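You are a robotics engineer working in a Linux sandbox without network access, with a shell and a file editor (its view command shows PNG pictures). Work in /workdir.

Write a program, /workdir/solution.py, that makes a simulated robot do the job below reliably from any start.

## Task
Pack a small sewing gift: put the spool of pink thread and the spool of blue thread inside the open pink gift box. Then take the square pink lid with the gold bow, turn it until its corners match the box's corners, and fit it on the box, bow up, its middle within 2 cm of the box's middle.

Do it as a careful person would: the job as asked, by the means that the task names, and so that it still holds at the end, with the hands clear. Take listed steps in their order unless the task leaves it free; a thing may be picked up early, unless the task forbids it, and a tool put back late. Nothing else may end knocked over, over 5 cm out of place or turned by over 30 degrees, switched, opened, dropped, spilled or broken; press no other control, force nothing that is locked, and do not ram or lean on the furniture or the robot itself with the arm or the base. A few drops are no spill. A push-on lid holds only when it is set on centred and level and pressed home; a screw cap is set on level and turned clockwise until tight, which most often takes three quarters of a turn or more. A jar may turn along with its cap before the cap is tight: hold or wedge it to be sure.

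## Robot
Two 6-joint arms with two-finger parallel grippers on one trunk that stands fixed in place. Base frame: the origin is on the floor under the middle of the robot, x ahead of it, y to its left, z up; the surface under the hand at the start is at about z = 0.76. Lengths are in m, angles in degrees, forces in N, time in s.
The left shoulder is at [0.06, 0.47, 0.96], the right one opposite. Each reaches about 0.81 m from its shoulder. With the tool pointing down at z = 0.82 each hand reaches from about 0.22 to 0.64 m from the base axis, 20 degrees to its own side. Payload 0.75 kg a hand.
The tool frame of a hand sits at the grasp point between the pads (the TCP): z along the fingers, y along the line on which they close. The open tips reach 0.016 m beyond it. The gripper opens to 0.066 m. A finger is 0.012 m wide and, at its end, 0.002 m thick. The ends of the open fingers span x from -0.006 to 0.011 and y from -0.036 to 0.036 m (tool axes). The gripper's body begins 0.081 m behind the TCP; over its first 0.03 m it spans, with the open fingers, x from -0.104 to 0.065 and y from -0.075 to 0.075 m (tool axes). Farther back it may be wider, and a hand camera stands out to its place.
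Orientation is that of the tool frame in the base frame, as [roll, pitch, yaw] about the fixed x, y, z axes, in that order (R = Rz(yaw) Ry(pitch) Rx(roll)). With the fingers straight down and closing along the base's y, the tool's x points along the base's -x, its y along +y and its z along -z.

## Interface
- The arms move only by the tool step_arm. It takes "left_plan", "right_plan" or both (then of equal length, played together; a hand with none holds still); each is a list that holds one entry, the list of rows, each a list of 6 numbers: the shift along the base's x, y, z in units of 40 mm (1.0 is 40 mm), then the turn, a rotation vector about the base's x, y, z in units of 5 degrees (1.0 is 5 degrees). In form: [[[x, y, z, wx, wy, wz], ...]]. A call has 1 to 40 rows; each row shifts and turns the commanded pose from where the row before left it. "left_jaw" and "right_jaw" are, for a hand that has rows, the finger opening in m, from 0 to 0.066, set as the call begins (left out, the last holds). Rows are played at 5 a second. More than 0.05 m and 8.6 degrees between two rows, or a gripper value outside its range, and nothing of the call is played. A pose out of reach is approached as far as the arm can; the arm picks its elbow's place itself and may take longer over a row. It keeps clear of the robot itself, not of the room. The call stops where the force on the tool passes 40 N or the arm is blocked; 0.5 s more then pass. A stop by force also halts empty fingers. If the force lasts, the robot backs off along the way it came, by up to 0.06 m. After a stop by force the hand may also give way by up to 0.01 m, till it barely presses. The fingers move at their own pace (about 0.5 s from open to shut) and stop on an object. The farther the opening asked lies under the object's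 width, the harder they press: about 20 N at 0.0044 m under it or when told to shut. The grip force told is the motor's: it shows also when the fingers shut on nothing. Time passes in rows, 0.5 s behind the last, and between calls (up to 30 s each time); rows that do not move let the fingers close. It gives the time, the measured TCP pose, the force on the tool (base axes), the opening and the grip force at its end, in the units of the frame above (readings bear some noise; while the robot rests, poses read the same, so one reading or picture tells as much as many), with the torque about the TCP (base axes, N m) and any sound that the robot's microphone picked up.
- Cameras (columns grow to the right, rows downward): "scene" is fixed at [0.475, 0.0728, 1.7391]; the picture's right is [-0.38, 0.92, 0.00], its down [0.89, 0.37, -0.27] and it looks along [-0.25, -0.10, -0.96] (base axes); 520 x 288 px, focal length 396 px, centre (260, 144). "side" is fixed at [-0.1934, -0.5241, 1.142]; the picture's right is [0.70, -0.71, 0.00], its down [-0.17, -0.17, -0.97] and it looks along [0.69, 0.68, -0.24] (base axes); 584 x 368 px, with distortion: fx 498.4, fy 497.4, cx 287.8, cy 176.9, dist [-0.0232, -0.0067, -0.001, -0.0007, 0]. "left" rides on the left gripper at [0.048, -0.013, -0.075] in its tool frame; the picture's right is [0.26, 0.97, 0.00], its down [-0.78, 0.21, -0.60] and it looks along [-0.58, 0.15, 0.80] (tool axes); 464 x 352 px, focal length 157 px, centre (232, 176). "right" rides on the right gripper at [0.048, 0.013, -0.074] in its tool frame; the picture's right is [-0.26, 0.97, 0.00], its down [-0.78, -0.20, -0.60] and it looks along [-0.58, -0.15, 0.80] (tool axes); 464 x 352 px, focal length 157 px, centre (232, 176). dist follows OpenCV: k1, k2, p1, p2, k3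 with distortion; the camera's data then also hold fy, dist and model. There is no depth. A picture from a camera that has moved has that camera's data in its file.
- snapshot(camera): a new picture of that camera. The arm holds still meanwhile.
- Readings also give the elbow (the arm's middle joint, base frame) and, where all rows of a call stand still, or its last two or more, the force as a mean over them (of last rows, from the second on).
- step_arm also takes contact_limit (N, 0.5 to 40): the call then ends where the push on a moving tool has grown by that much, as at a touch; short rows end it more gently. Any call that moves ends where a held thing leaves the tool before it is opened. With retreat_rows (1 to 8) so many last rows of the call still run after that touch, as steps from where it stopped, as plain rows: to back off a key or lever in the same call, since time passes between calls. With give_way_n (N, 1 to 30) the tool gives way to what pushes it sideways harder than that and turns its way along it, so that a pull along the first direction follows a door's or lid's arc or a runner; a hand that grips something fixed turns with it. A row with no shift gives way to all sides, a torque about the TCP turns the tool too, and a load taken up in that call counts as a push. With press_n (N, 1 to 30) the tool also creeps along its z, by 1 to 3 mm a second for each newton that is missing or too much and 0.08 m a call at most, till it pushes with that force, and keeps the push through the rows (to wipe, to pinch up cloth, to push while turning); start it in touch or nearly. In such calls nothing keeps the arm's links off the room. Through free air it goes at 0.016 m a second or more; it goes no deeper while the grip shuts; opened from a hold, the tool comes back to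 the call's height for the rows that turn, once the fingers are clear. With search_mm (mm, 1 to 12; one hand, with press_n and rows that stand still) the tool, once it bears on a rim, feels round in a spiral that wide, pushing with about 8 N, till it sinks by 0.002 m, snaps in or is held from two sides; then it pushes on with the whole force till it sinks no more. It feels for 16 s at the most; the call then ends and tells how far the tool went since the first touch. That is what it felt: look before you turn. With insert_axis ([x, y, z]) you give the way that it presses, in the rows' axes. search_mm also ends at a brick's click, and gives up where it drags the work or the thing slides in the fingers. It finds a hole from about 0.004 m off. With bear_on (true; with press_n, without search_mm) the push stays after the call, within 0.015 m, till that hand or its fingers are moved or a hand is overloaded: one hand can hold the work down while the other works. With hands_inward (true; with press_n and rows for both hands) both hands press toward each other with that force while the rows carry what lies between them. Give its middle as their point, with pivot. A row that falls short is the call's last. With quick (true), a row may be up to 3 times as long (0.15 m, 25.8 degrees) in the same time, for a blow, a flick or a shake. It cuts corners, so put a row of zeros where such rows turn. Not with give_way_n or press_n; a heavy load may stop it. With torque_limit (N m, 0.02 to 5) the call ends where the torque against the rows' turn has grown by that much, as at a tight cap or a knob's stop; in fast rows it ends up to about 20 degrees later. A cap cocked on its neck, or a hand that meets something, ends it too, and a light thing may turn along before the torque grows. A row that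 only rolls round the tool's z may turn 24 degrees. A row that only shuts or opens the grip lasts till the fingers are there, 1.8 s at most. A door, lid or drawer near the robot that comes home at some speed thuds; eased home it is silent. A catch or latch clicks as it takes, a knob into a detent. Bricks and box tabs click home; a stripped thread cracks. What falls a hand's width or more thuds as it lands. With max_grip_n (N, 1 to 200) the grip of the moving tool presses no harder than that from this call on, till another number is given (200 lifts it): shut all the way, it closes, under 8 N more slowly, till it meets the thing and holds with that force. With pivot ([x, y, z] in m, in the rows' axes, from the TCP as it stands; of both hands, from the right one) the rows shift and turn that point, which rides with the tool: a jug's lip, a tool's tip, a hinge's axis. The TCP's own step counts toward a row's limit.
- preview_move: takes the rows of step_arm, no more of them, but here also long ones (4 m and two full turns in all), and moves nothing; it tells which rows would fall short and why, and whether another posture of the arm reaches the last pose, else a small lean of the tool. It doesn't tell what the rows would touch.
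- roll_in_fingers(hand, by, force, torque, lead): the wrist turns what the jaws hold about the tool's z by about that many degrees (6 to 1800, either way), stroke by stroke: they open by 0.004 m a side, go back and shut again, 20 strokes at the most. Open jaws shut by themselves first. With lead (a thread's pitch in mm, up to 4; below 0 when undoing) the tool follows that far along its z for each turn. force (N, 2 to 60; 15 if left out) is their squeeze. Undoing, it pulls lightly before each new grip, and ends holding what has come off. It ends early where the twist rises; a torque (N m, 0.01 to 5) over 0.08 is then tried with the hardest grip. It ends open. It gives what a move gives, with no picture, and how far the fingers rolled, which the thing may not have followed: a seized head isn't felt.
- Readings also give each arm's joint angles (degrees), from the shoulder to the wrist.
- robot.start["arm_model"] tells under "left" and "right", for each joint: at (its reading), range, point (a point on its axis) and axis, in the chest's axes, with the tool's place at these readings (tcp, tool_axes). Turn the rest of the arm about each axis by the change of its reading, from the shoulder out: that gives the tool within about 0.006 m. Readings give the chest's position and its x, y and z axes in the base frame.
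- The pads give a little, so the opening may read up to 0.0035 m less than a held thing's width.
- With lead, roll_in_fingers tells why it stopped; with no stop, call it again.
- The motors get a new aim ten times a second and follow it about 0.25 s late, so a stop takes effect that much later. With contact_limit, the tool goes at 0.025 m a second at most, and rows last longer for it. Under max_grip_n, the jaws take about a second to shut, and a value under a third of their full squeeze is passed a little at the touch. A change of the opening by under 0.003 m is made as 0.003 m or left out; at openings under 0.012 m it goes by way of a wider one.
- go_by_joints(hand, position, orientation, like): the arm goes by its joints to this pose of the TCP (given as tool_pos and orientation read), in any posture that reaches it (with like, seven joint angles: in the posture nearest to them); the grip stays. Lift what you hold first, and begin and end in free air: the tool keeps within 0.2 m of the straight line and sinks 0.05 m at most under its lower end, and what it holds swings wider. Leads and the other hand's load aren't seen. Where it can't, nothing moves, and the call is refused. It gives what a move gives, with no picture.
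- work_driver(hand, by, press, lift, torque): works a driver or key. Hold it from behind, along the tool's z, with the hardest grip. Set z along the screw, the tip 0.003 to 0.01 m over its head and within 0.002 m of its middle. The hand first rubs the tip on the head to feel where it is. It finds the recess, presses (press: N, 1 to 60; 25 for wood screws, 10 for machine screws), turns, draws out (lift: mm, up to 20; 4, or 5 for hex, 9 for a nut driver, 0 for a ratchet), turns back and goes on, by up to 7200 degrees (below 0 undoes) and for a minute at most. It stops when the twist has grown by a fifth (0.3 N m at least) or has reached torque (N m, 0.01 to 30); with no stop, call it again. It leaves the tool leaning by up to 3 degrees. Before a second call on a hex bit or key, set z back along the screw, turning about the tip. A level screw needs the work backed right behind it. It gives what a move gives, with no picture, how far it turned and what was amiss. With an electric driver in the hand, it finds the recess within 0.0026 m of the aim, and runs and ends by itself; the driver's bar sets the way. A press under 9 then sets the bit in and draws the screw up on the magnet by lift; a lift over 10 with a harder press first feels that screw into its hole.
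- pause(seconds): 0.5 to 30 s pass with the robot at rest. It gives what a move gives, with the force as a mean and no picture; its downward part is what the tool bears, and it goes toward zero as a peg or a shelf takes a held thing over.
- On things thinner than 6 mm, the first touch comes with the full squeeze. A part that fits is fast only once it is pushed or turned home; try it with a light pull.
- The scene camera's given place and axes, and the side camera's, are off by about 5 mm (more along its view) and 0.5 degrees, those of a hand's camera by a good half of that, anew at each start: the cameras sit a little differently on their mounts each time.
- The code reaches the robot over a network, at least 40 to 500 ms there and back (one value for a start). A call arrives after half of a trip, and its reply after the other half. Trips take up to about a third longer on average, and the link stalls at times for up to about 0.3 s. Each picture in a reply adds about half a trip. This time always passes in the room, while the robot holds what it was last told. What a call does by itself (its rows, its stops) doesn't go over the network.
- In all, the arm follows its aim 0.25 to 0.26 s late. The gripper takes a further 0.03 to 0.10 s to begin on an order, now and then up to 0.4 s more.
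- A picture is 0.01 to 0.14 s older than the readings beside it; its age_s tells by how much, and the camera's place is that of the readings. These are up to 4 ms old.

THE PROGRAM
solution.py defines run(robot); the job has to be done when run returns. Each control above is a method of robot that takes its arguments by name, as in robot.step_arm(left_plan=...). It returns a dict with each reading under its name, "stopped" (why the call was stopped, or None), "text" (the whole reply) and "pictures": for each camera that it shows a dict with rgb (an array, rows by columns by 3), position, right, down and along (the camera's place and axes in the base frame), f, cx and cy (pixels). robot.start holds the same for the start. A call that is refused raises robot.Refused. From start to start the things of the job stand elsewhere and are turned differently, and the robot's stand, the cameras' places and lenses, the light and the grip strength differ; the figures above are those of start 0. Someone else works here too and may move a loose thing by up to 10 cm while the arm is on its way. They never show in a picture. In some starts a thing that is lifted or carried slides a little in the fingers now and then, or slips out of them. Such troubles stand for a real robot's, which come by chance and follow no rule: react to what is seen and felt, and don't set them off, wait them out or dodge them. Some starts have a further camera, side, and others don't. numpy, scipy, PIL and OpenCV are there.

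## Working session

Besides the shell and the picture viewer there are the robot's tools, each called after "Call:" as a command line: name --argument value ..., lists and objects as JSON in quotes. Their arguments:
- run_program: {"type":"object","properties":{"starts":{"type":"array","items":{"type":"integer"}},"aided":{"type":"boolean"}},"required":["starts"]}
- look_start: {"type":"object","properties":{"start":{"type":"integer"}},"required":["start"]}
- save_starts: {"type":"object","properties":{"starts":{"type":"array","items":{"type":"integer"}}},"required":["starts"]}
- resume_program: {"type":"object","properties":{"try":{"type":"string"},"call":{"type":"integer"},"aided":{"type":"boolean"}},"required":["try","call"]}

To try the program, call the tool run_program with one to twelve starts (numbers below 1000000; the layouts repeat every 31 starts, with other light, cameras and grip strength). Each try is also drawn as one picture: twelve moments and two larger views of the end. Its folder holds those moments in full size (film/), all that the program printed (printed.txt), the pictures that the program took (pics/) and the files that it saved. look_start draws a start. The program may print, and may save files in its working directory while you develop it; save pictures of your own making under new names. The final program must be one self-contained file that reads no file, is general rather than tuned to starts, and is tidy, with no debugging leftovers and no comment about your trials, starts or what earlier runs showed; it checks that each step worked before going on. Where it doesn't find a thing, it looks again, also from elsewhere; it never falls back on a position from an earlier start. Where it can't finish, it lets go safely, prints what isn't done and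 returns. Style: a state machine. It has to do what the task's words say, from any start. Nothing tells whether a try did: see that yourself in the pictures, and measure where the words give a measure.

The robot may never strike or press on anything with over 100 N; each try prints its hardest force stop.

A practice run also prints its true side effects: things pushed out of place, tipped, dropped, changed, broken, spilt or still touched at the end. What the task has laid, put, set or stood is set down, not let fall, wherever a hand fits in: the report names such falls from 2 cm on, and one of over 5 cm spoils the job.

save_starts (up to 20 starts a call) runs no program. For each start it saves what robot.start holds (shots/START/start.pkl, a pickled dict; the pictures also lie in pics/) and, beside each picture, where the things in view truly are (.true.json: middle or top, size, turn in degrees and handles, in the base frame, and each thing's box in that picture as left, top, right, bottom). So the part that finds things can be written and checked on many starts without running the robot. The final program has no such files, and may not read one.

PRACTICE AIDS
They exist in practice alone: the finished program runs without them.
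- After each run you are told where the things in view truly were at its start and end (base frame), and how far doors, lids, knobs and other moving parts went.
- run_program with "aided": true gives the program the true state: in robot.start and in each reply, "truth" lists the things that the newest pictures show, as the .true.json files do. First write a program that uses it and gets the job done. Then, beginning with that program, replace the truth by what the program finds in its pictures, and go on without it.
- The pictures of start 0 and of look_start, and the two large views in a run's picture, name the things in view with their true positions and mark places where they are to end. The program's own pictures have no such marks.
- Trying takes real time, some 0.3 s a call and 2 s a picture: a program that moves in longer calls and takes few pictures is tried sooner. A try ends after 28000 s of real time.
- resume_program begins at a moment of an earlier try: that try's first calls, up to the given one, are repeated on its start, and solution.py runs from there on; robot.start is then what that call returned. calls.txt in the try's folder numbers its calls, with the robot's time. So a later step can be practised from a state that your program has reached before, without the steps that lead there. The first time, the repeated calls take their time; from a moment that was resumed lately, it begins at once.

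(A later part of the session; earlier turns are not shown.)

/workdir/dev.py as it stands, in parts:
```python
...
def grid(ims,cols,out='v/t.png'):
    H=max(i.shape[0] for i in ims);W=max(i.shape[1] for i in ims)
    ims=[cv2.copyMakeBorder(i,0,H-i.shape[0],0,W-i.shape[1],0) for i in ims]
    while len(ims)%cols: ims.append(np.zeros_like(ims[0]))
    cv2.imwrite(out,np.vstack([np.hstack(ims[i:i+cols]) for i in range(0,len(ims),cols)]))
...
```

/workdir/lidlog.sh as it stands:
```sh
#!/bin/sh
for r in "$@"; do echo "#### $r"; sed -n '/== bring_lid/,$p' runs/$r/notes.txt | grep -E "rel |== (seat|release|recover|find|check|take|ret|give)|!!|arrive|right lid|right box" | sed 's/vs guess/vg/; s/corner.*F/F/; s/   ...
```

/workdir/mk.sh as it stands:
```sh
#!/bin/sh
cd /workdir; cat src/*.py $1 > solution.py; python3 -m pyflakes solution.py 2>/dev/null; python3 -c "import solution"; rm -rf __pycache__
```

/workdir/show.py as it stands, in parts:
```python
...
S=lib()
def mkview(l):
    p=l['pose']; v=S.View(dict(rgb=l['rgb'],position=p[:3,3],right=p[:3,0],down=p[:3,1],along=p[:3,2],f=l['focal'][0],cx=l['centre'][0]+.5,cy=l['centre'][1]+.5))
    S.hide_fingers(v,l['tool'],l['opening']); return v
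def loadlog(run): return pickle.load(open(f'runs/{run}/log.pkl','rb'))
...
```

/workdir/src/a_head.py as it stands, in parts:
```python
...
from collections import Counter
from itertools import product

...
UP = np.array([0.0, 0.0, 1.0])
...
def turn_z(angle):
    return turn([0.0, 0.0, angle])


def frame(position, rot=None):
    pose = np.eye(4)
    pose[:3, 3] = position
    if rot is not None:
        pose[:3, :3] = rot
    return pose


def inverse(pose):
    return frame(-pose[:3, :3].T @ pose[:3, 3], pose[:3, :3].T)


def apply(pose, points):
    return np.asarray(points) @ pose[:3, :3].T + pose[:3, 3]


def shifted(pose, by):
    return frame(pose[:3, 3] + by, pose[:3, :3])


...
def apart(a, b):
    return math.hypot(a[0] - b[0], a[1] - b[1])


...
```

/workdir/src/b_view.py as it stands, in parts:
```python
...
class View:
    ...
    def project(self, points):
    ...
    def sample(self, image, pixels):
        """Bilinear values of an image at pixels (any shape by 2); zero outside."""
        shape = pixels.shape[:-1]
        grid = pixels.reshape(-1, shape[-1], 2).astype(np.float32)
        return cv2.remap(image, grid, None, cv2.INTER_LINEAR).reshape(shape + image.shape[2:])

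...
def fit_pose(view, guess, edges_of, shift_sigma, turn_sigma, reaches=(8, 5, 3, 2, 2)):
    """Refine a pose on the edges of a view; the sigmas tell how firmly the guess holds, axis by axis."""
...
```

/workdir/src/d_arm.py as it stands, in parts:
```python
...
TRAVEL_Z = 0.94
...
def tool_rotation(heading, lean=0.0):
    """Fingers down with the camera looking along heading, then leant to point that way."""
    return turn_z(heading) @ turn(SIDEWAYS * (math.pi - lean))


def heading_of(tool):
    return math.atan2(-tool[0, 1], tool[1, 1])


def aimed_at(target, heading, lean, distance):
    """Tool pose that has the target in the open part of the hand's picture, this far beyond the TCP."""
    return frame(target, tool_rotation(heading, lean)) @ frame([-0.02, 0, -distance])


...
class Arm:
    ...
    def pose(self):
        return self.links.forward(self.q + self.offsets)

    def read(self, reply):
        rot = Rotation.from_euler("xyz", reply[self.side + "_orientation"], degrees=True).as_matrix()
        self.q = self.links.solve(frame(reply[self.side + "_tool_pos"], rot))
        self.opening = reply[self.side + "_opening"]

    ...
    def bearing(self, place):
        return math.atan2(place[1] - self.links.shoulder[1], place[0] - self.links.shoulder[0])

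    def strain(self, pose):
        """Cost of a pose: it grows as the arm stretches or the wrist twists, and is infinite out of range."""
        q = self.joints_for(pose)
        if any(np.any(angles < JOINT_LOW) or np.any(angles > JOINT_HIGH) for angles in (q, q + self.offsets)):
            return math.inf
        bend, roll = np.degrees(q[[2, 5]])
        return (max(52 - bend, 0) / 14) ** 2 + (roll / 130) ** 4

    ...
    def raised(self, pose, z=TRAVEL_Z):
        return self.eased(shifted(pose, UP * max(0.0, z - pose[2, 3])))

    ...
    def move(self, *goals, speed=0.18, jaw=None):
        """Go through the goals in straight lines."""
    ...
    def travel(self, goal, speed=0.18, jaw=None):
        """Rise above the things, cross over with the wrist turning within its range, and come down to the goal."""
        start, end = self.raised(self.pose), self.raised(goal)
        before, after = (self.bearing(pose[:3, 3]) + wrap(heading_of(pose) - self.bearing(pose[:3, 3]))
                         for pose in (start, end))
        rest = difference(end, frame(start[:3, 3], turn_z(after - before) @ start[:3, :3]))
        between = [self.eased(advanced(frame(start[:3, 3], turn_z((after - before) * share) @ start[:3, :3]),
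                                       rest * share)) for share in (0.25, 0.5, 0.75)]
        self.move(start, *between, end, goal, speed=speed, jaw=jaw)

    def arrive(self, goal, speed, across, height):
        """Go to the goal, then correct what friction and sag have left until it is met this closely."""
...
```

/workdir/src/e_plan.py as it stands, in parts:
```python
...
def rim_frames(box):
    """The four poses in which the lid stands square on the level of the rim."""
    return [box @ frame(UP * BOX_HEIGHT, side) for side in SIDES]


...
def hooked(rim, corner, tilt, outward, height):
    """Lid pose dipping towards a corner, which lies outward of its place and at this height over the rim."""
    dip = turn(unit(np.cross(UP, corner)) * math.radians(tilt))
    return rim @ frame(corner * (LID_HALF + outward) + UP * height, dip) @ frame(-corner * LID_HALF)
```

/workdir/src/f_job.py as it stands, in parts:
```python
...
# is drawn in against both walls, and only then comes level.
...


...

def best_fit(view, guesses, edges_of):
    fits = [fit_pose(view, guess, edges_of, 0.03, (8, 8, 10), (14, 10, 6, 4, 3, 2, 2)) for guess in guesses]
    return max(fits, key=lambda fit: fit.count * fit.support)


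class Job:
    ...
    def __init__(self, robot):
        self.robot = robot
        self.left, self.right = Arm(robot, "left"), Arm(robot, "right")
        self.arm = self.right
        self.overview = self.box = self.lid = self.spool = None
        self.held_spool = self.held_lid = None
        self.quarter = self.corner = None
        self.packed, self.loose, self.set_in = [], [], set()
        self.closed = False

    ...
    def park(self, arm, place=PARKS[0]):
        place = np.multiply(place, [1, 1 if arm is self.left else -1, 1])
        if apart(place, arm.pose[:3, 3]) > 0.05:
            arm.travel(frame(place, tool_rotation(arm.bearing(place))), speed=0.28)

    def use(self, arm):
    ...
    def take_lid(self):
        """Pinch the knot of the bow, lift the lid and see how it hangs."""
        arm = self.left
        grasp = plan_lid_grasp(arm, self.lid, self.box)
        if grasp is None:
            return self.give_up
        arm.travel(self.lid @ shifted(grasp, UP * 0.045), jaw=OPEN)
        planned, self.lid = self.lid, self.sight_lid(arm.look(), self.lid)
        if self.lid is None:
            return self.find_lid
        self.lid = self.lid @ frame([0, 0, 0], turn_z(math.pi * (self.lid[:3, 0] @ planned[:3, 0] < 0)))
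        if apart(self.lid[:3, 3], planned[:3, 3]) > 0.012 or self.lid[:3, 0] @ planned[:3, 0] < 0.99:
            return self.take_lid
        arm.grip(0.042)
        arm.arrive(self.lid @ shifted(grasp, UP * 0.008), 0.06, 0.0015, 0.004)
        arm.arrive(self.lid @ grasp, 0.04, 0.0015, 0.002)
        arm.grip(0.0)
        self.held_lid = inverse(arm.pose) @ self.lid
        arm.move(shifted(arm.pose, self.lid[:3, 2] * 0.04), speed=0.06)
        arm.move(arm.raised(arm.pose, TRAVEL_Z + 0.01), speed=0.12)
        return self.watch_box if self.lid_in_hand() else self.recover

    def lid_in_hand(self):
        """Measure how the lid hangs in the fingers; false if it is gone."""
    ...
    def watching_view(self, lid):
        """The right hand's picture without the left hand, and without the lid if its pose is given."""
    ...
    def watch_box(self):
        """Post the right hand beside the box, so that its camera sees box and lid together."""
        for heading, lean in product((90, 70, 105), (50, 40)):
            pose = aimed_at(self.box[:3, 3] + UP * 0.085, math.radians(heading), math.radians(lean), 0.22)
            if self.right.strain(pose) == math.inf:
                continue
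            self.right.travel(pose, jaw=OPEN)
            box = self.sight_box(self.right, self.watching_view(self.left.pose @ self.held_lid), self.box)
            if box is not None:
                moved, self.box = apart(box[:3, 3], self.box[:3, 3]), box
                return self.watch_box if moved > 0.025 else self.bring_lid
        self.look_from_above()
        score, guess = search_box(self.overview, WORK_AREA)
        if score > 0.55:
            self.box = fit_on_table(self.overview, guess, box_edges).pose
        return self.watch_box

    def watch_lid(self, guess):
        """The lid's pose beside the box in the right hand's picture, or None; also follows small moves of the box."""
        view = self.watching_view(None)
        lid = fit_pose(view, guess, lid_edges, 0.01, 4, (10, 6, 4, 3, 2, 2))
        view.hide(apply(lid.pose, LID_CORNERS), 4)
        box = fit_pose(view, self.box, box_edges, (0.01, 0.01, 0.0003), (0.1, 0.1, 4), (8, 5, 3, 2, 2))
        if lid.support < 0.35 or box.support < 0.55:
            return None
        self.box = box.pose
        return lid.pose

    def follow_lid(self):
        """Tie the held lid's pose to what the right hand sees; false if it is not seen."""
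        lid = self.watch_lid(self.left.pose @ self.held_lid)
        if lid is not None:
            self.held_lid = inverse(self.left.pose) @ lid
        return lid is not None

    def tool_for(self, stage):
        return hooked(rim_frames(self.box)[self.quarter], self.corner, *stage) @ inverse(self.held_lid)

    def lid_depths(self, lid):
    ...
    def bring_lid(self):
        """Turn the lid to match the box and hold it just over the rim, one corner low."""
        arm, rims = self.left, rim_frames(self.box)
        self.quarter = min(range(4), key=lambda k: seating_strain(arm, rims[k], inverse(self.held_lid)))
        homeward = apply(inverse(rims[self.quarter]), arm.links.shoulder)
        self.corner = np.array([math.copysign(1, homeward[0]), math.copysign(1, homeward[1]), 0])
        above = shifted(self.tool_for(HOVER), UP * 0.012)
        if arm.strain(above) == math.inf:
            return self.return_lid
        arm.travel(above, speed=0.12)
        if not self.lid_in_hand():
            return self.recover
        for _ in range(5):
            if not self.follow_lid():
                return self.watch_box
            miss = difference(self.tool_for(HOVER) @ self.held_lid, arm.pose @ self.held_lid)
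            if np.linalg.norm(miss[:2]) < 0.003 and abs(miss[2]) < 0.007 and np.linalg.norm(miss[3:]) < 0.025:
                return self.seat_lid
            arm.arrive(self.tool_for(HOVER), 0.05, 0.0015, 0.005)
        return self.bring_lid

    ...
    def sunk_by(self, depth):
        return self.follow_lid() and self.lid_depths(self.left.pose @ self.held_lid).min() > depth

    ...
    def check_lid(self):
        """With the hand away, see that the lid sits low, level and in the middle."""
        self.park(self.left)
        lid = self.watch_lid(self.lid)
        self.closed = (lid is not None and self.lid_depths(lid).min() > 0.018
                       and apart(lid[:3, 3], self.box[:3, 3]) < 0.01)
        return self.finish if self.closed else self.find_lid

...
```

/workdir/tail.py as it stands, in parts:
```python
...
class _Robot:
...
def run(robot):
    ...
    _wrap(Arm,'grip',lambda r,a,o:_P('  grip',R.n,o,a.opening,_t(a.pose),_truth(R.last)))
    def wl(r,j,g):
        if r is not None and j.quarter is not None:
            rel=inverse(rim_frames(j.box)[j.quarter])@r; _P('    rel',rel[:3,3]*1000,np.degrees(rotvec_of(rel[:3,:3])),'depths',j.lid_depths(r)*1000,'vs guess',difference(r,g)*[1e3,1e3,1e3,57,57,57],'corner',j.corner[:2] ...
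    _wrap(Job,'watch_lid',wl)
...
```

```bash
cd /workdir && sed -n '/== take_lid/,/== seat_lid/p' runs/010_start10/notes.txt | sed 's/vs guess/vg/; s/corner.*F/F/; s/  */ /g' | cut -c1-150 | grep -v "fit lid 0.[0-4]" | head -50; echo; sed -n '/== take_lid/,/== watch_box/p' runs/010_start7/notes.txt | grep -E "==|grip|!!|pic" | cut -c1-220; python3 show.py 010_start10 3 1.3 bring_lid watch_box
```

```text
== take_lid left call 52 t95.1
 pic 54 left lid[288, 244, 786]y121t0 box[271, -35, 808]y94t0
 fit lid 0.92 n147 (282.9 228.2 759.6 y120.6 t0.1)
 fit lid 0.92 n147 (282.9 228.2 759.6 y120.6 t0.2)
 fit lid 0.62 n23 (225.2 100.9 837.3 y18.4 t0.1)
 anchor (282.0 227.9 759.8 y120.5 t0.1) off [-2.6 0.4 -0.3 -2.1 -2.2 -0.6] mount [ 3.7 1.8 -3. ]
 grip 55 0.042 0.042 (278.6 227.8 858.8 h-60 l10.0) lid[288, 244, 786]y121t0 box[271, -35, 808]y94t0
 arrive 57 (283.1 226.3 819.6 h-60 l10.0) miss [-1.2 -0.1 -0.1 0. -0.1 -0.3] bend 121 F [-7.7, 9.9, 3.6] 0.042
 arrive 59 (283.1 226.3 811.6 h-60 l10.0) miss [ 0.2 0.4 -0.4 -0.2 -0. 0.1] bend 121 F [0.9, -0.7, 3.5] 0.042
 grip 60 0.0 0.0149 (283.1 226.9 811.3 h-60 l10.2) lid[288, 245, 786]y119t0 box[271, -35, 808]y94t0
 pic 63 left lid[294, 244, 925]y121t1 box[271, -35, 808]y94t0
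 fit lid 0.91 n100 (288.2 227.4 898.8 y120.5 t0.7)
== watch_box left call 63 t111.7
 pic 65 right lid[295, 244, 927]y121t1 box[271, -35, 808]y94t0
 fit box 0.92 n119 (275.0 -32.8 762.0 y4.1 t0.9)
 fit box 0.92 n119 (275.0 -32.8 762.0 y4.1 t0.9)
 anchor (274.2 -34.6 759.8 y4.2 t0.6) off [ 0.6 -0. 0.2 -0.2 -2.3 1.6] mount [-2. -1.3 1.7]
== bring_lid left call 65 t116.4
 pic 67 left lid[284, -13, 905]y95t6 box[271, -35, 808]y94t0
 fit lid 0.87 n96 (263.8 -30.4 877.1 y94.6 t5.8)
 pic 68 right lid[284, -13, 905]y95t6 box[271, -35, 808]y94t0
 fit box 0.94 n80 (274.5 -34.5 759.7 y4.0 t0.7)
== watch_box left call 68 t120.3
 pic 70 right lid[284, -14, 905]y95t6 box[271, -35, 808]y94t0
 fit box 0.96 n69 (274.8 -33.5 759.2 y3.7 t0.7)
 fit box 0.93 n67 (274.8 -33.5 759.2 y3.7 t0.7)
 anchor (274.4 -33.5 759.2 y3.9 t0.6) off [ 0.7 0. 0. -0.4 -2.3 1.8] mount [-2. -1.3 1.7]
== bring_lid left call 70 t122.8
 pic 72 left lid[289, -12, 917]y94t6 box[271, -35, 808]y94t0
 fit lid 0.89 n98 (269.1 -29.8 888.7 y93.7 t6.4)
 pic 73 right lid[289, -12, 917]y94t6 box[271, -35, 808]y94t0
 fit lid 0.50 n50 (287.4 -24.6 894.4 y92.1 t8.0)
 fit box 0.91 n72 (274.5 -34.0 759.3 y3.8 t0.6)
 rel [ 9.9 -13.7 38. ] [-6.3 5.4 -1.7] depths [-52.1 -36.7 -39.3 -23.8] vg [18.3 5.2 5.7 -0.5 -1.6 -1.6] F [9.3, -22.7, 0.8]
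 arrive 74 (247.3 -34.6 922.8 h-84 l13.8) miss [-0.9 0.6 -1. -0.1 -0.1 0. ] bend 64 F [1.0, -0.3, 4.4] 0.0149
 pic 75 right lid[270, -18, 898]y96t5 box[271, -35, 808]y94t0
 fit lid 0.75 n72 (275.3 -18.8 871.8 y96.5 t4.6)
 fit box 0.94 n66 (274.6 -33.6 759.1 y4.0 t0.6)
 rel [16. -1.8 15.5] [-3.6 3.4 2.5] depths [-24. -15.5 -15.6 -7. ] vg [ 7.5 10.8 -3.6 1.4 1.7 2.8] F [1.0, -0.3, 4.4]
 arrive 76 (237.9 -42.5 925.6 h-86 l15.7) miss [-0.5 1.2 -2.1 0.5 0.3 0.1] bend 64 F [5.4, -10.8, -3.1] 0.0149
 pic 77 right lid[263, -26, 900]y93t7 box[271, -35, 808]y94t0
 fit lid 0.76 n77 (268.1 -27.4 873.7 y94.0 t6.2)
 fit box 0.97 n67 (274.4 -33.6 759.1 y3.9 t0.6)
 rel [ 7.9 5.7 17.5] [-4.8 4.4 0.2] depths [-28.7 -17.1 -17.9 -6.4] vg [ 0.2 0.8 -0.2 0. -0.1 -0. ] F [5.4, -10.8, -3.1]
== seat_lid left call 77 t128.6

== take_lid left call 98 t188.3
  pic 100 left lid[348, 290, 786]y168t0 box[365, 62, 808]y-87t0
  grip 101 0.042 0.042 (350.4 284.9 859.6 h-14 l0.4) lid[348, 290, 786]y168t0 box[365, 62, 808]y-87t0
  grip 105 0.0 0.0169 (353.2 285.3 809.5 h-13 l0.2) lid[350, 289, 787]y159t0 box[365, 62, 808]y-87t0
   !! 106 stopped in row 5 (left hand): the held thing left the tool; the commanded pose is now the measured one [] lid[351, 288, 786]y164t0 box[365, 62, 808]y-87t0
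== recover left call 106 t201.6
  grip 108 0.066 0.0659 (357.2 283.5 939.3 h-13 l0.6) spool[366, 39, 785]y140t0 spool[367, 79, 785]y6t0 box[365, 62, 808]y-87t0 spool[345, -223, 781]y-90t0
== find_lid left call 108 t205.7
  pic 110 scene lid[351, 288, 786]y164t0 box[365, 62, 808]y-87t0
  pic 112 left lid[351, 288, 786]y164t0 box[365, 62, 808]y-87t0
== take_lid left call 112 t212.3
  pic 114 left lid[351, 288, 786]y164t0 box[365, 62, 808]y-87t0
  grip 115 0.042 0.042 (352.2 280.8 856.2 h-17 l0.2) lid[351, 288, 786]y164t0 box[365, 62, 808]y-87t0
  grip 118 0.0 0.0169 (356.7 280.7 807.4 h-17 l0.5) lid[349, 289, 786]y157t0 box[365, 62, 808]y-87t0
  pic 121 left lid[352, 287, 924]y157t4 box[365, 62, 808]y-87t0
== watch_box left call 121 t226.0
```

View /workdir/v/t.png

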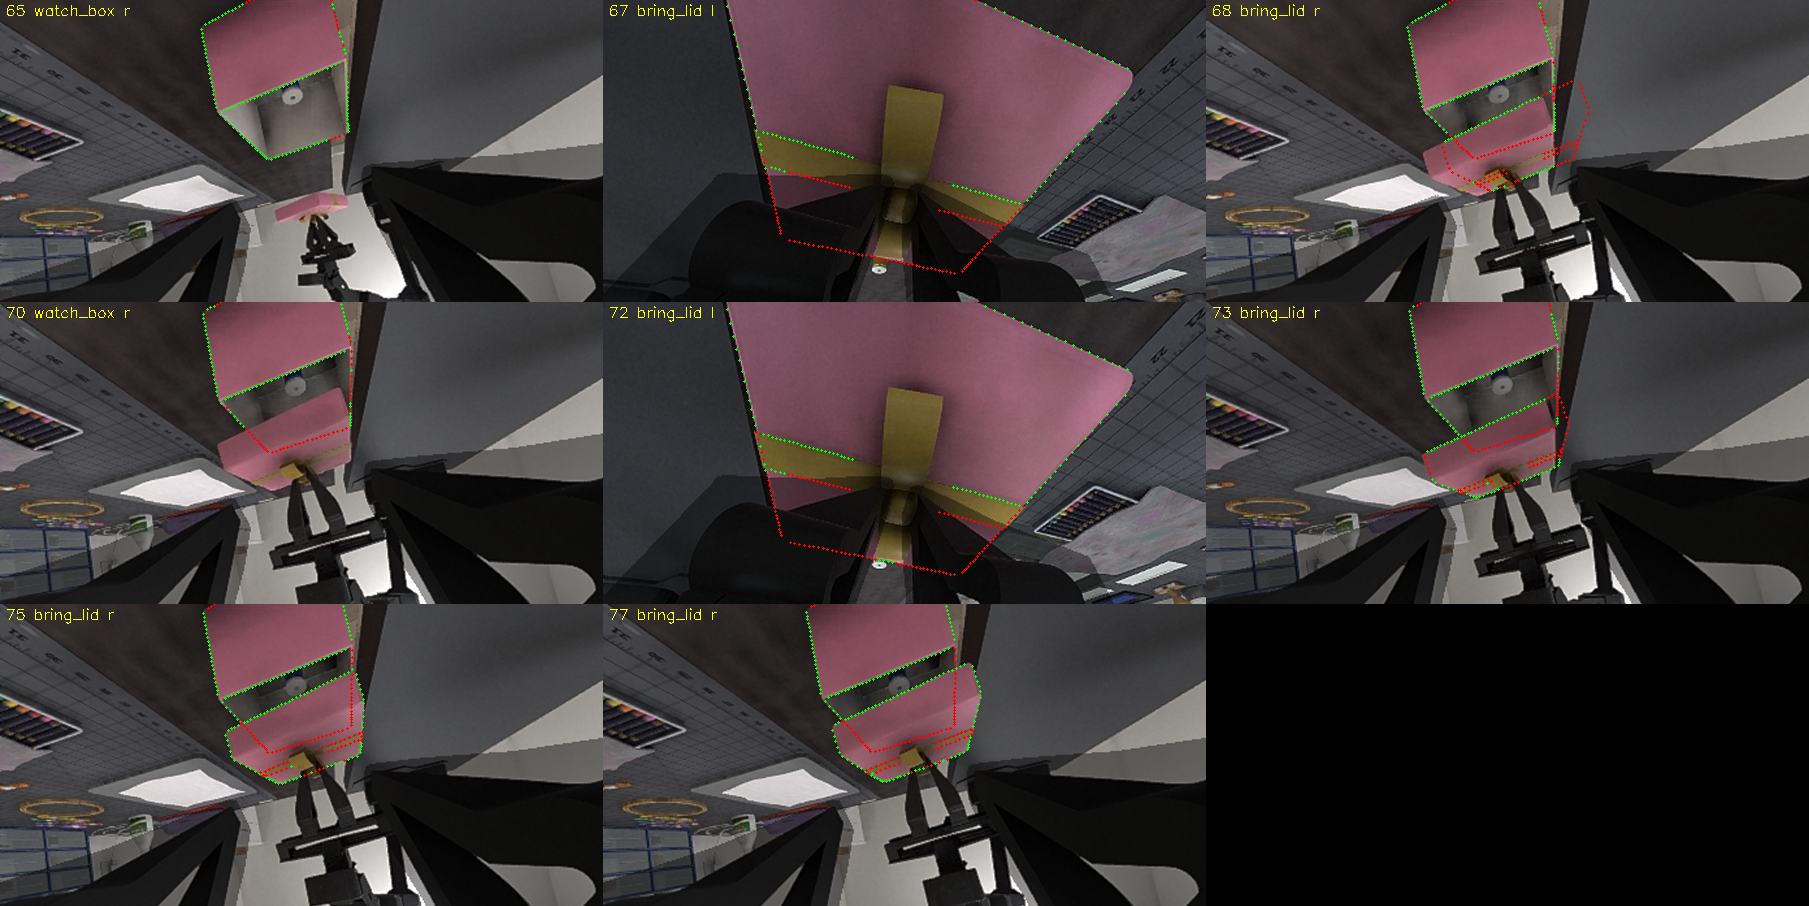

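```bash
cd /workdir && cat > t10.py <<'E'
from show import *
ims=[]
for run,ns in [('010_start7',(100,114,121)),('010_start5',None),('010_start4',None),('010_start10',None)]:
    ls=[l for l in loadlog(run) if l['state']=='take_lid']
    for l in ls[:3]:
        v=mkview(l); f=max(l['fits'],key=lambda f:f[2]*f[3]); P=v.pose@f[1]
        # rectify on plane z=0.046 of the lid
        g=np.arange(-.06,.06,.0003); pts=np.stack(np.meshgrid(g,g,[.046],indexing='ij'),-1)[:,:,0]
        im=v.sample(v.rgb,v.project(S.apply(P,pts)))
        im=np.clip(im*200/np.percentile(im,98),0,255).astype('u1')[:,:,::-1].copy()
        cv2.line(im,(200,0),(200,400),(0,255,0)); cv2.line(im,(0,200),(400,200),(0,255,0))
        t=S.inverse(P)@l['tool']
        cv2.putText(im,f"{run} {l['n']} op{l['opening']}",(5,15),0,.5,(255,255,255),1)
        cv2.putText(im,f"{(t[:3,3]*1000).round(1)} h{np.degrees(S.heading_of(t)):.1f}",(5,32),0,.5,(255,255,255),1)
        ims.append(im)
grid(ims,5)
E
python3 t10.py
```

```text
(no output)
```

View /workdir/v/t.png

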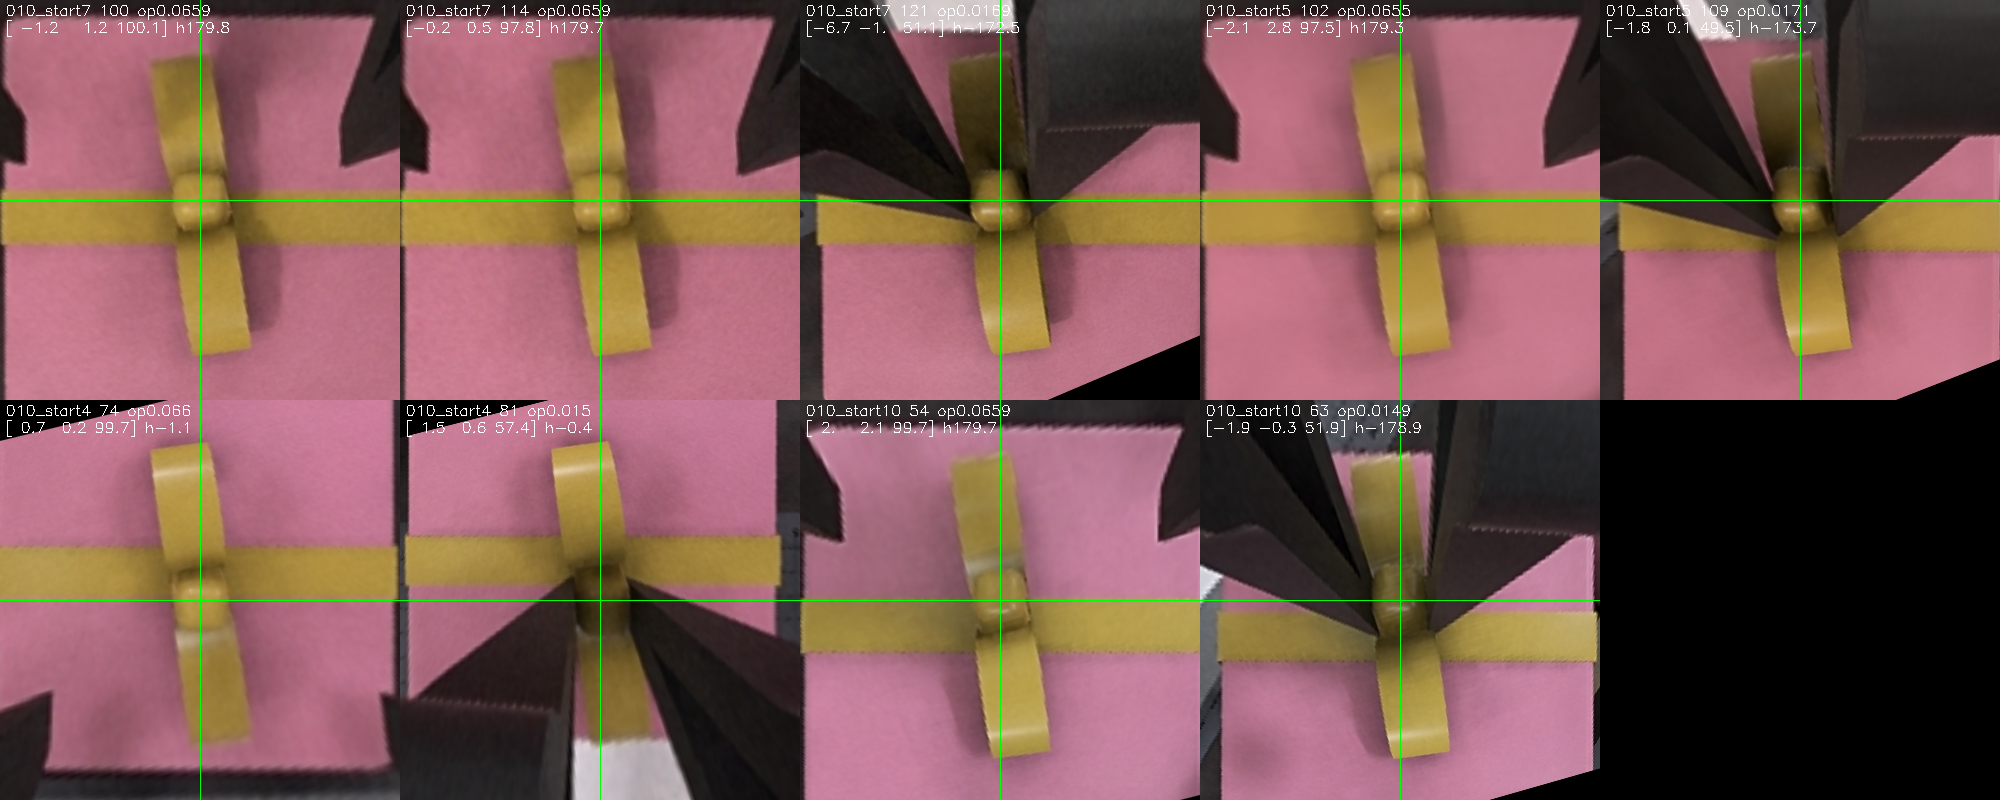

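```bash
cd /workdir && python3 - <<'E'
def sub(p,*pairs):
    s=open(p).read()
    for a,b in pairs:
        assert s.count(a)==1,(p,a,s.count(a))
        s=s.replace(a,b)
    open(p,'w').write(s)
open('ed.py','w').write('''def sub(p,*pairs):
    s=open(p).read()
    for a,b in pairs:
        assert s.count(a)==1,(p,a,s.count(a))
        s=s.replace(a,b)
    open(p,'w').write(s)
''')
sub('src/d_arm.py',("""        self.move(start, *between, end, goal, speed=speed, jaw=jaw)
""","""        self.move(start, *between, end, speed=speed, jaw=jaw)
        if goal[2, 3] < end[2, 3]:
            self.move(end, goal, speed=speed)
"""))
sub('src/f_job.py',
("""HOVER, DIPPED, DRAWN_IN = (7, 0.005, 0.008), (7, 0.005, -0.006), (7, -0.0008, -0.007)
SUNK, HOME = (4, -0.0013, -0.020), (0, 0.0, -0.031)
""","""HOVER, DIPPED, DRAWN_IN = (7, 0.005, 0.008), (7, 0.005, -0.006), (7, 0.0, -0.007)
SUNK, HOME = (3, -0.0003, -0.021), (0, 0.0, -0.031)
# How far it is drawn in beyond the middle, attempt by attempt.
PULLS = (0.0016, 0.0024, 0.0010)
LID_WAIT, LID_TRAVEL_Z = np.array([0.34, 0.38, 0.97]), 0.965
"""),
("""        self.quarter = self.corner = None
""","""        self.quarter = self.corner = None
        self.pulls = cycle(PULLS)
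"""),
("""        place = np.multiply(place, [1, 1 if arm is self.left else -1, 1])
        if apart(place, arm.pose[:3, 3]) > 0.05:
            arm.travel(frame(place, tool_rotation(arm.bearing(place))), speed=0.28)
""","""        \"\"\"Take an arm out of the way; a lid in its hand stays level.\"\"\"
        place = np.multiply(place, [1, 1 if arm is self.left else -1, 1])
        pose, speed = frame(place, tool_rotation(arm.bearing(place))), 0.28
        if arm is self.left and self.held_lid is not None:
            pose, speed = frame(LID_WAIT, turn_z(arm.bearing(LID_WAIT) - heading_of(arm.pose)) @ arm.pose[:3, :3]), 0.12
        if apart(pose[:3, 3], arm.pose[:3, 3]) > 0.05:
            arm.travel(pose, speed)
"""),
("""        arm.move(arm.raised(arm.pose, TRAVEL_Z + 0.01), speed=0.12)
""","""        arm.move(arm.raised(arm.pose, LID_TRAVEL_Z), speed=0.12)
"""),
("""        for heading, lean in product((90, 70, 105), (50, 40)):
            pose = aimed_at(self.box[:3, 3] + UP * 0.085,""","""        if apart(self.left.pose[:3, 3], self.box[:3, 3]) < 0.14:
            self.park(self.left)
        for heading, lean in product((90, 70, 105), (50, 40)):
            pose = aimed_at(self.box[:3, 3] + UP * 0.08,"""),
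("""    def watch_lid(self, guess):
        \"\"\"The lid's pose beside the box in the right hand's picture, or None; also follows small moves of the box.\"\"\"
        view = self.watching_view(None)
        lid = fit_pose(view, guess, lid_edges, 0.01, 4, (10, 6, 4, 3, 2, 2))
""","""    def watch_lid(self, guess, on_box):
        \"\"\"The lid's pose beside the box in the right hand's picture, or None; also follows small moves of the box.\"\"\"
        view = self.watching_view(None)
        if on_box:
            lid = fit_pose(view, guess, lid_edges, (0.002, 0.002, 0.01), (4, 4, 0.7), (10, 6, 4, 3, 2, 2))
        else:
            lid = best_of(fit_pose(view, shifted(guess, [x, y, 0]), lid_edges, 0.01, 4, (10, 6, 4, 3, 2, 2))
                          for x, y in product((0, -0.02, 0.02), repeat=2))
"""),
("""    fits = [fit_pose(view, guess, edges_of, 0.03, (8, 8, 10), (14, 10, 6, 4, 3, 2, 2)) for guess in guesses]
    return max(fits, key=lambda fit: fit.count * fit.support)
""","""    return best_of(fit_pose(view, guess, edges_of, 0.03, (8, 8, 10), (14, 10, 6, 4, 3, 2, 2)) for guess in guesses)
"""),
("""def best_fit(view""","""def best_of(fits):
    return max(fits, key=lambda fit: fit.count * fit.support)


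def best_fit(view"""),
("""    def follow_lid(self):""","""    def follow_lid(self, on_box=False):"""),
("""        lid = self.watch_lid(self.left.pose @ self.held_lid)
""","""        lid = self.watch_lid(self.left.pose @ self.held_lid, on_box)
"""),
("""    def tool_for(self, stage):
        return hooked(rim_frames(self.box)[self.quarter], self.corner, *stage) @ inverse(self.held_lid)
""","""    def tool_for(self, stage, pull=0.0):
        tilt, outward, height = stage
        lid = hooked(rim_frames(self.box)[self.quarter], self.corner, tilt, outward - pull, height)
        return lid @ inverse(self.held_lid)
"""),
("""        above = shifted(self.tool_for(HOVER), UP * 0.012)
        if arm.strain(above) == math.inf:
            return self.return_lid
        arm.travel(above, speed=0.12)
        if not self.lid_in_hand():
            return self.recover
""","""        above = shifted(self.tool_for(HOVER), UP * 0.012)
        if arm.strain(above) == math.inf:
            return self.return_lid
        arm.travel(arm.raised(above, above[2, 3] + 0.02), speed=0.12)
        arm.move(above, speed=0.06)
        if not self.lid_in_hand():
            return self.recover
"""),
("""        arm = self.left
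        arm.arrive(self.tool_for(DIPPED), 0.03, 0.002, 0.002)
        if self.follow_lid():
            arm.arrive(self.tool_for(DRAWN_IN), 0.015, 0.0015, 0.004)
            arm.move(self.tool_for(SUNK), speed=0.02)
            if self.sunk_by(0.003):
""","""        arm, pull = self.left, next(self.pulls)
        arm.arrive(self.tool_for(DIPPED), 0.03, 0.002, 0.002)
        if self.follow_lid():
            arm.arrive(self.tool_for(DRAWN_IN, pull), 0.015, 0.0015, 0.004)
            arm.move(self.tool_for(SUNK, pull), speed=0.02)
            if self.sunk_by(0.003):
"""),
("""        return self.follow_lid() and self.lid_depths""","""        return self.follow_lid(on_box=True) and self.lid_depths"""),
("""        lid = self.watch_lid(self.lid)
""","""        lid = self.watch_lid(self.lid, on_box=True)
"""),
)
sub('src/a_head.py',("import product","import cycle, product"))
sub('tail.py',("def wl(r,j,g):","def wl(r,j,g,*a,**k):"))
E
./mk.sh tail.py
```

```text
(no output)
```

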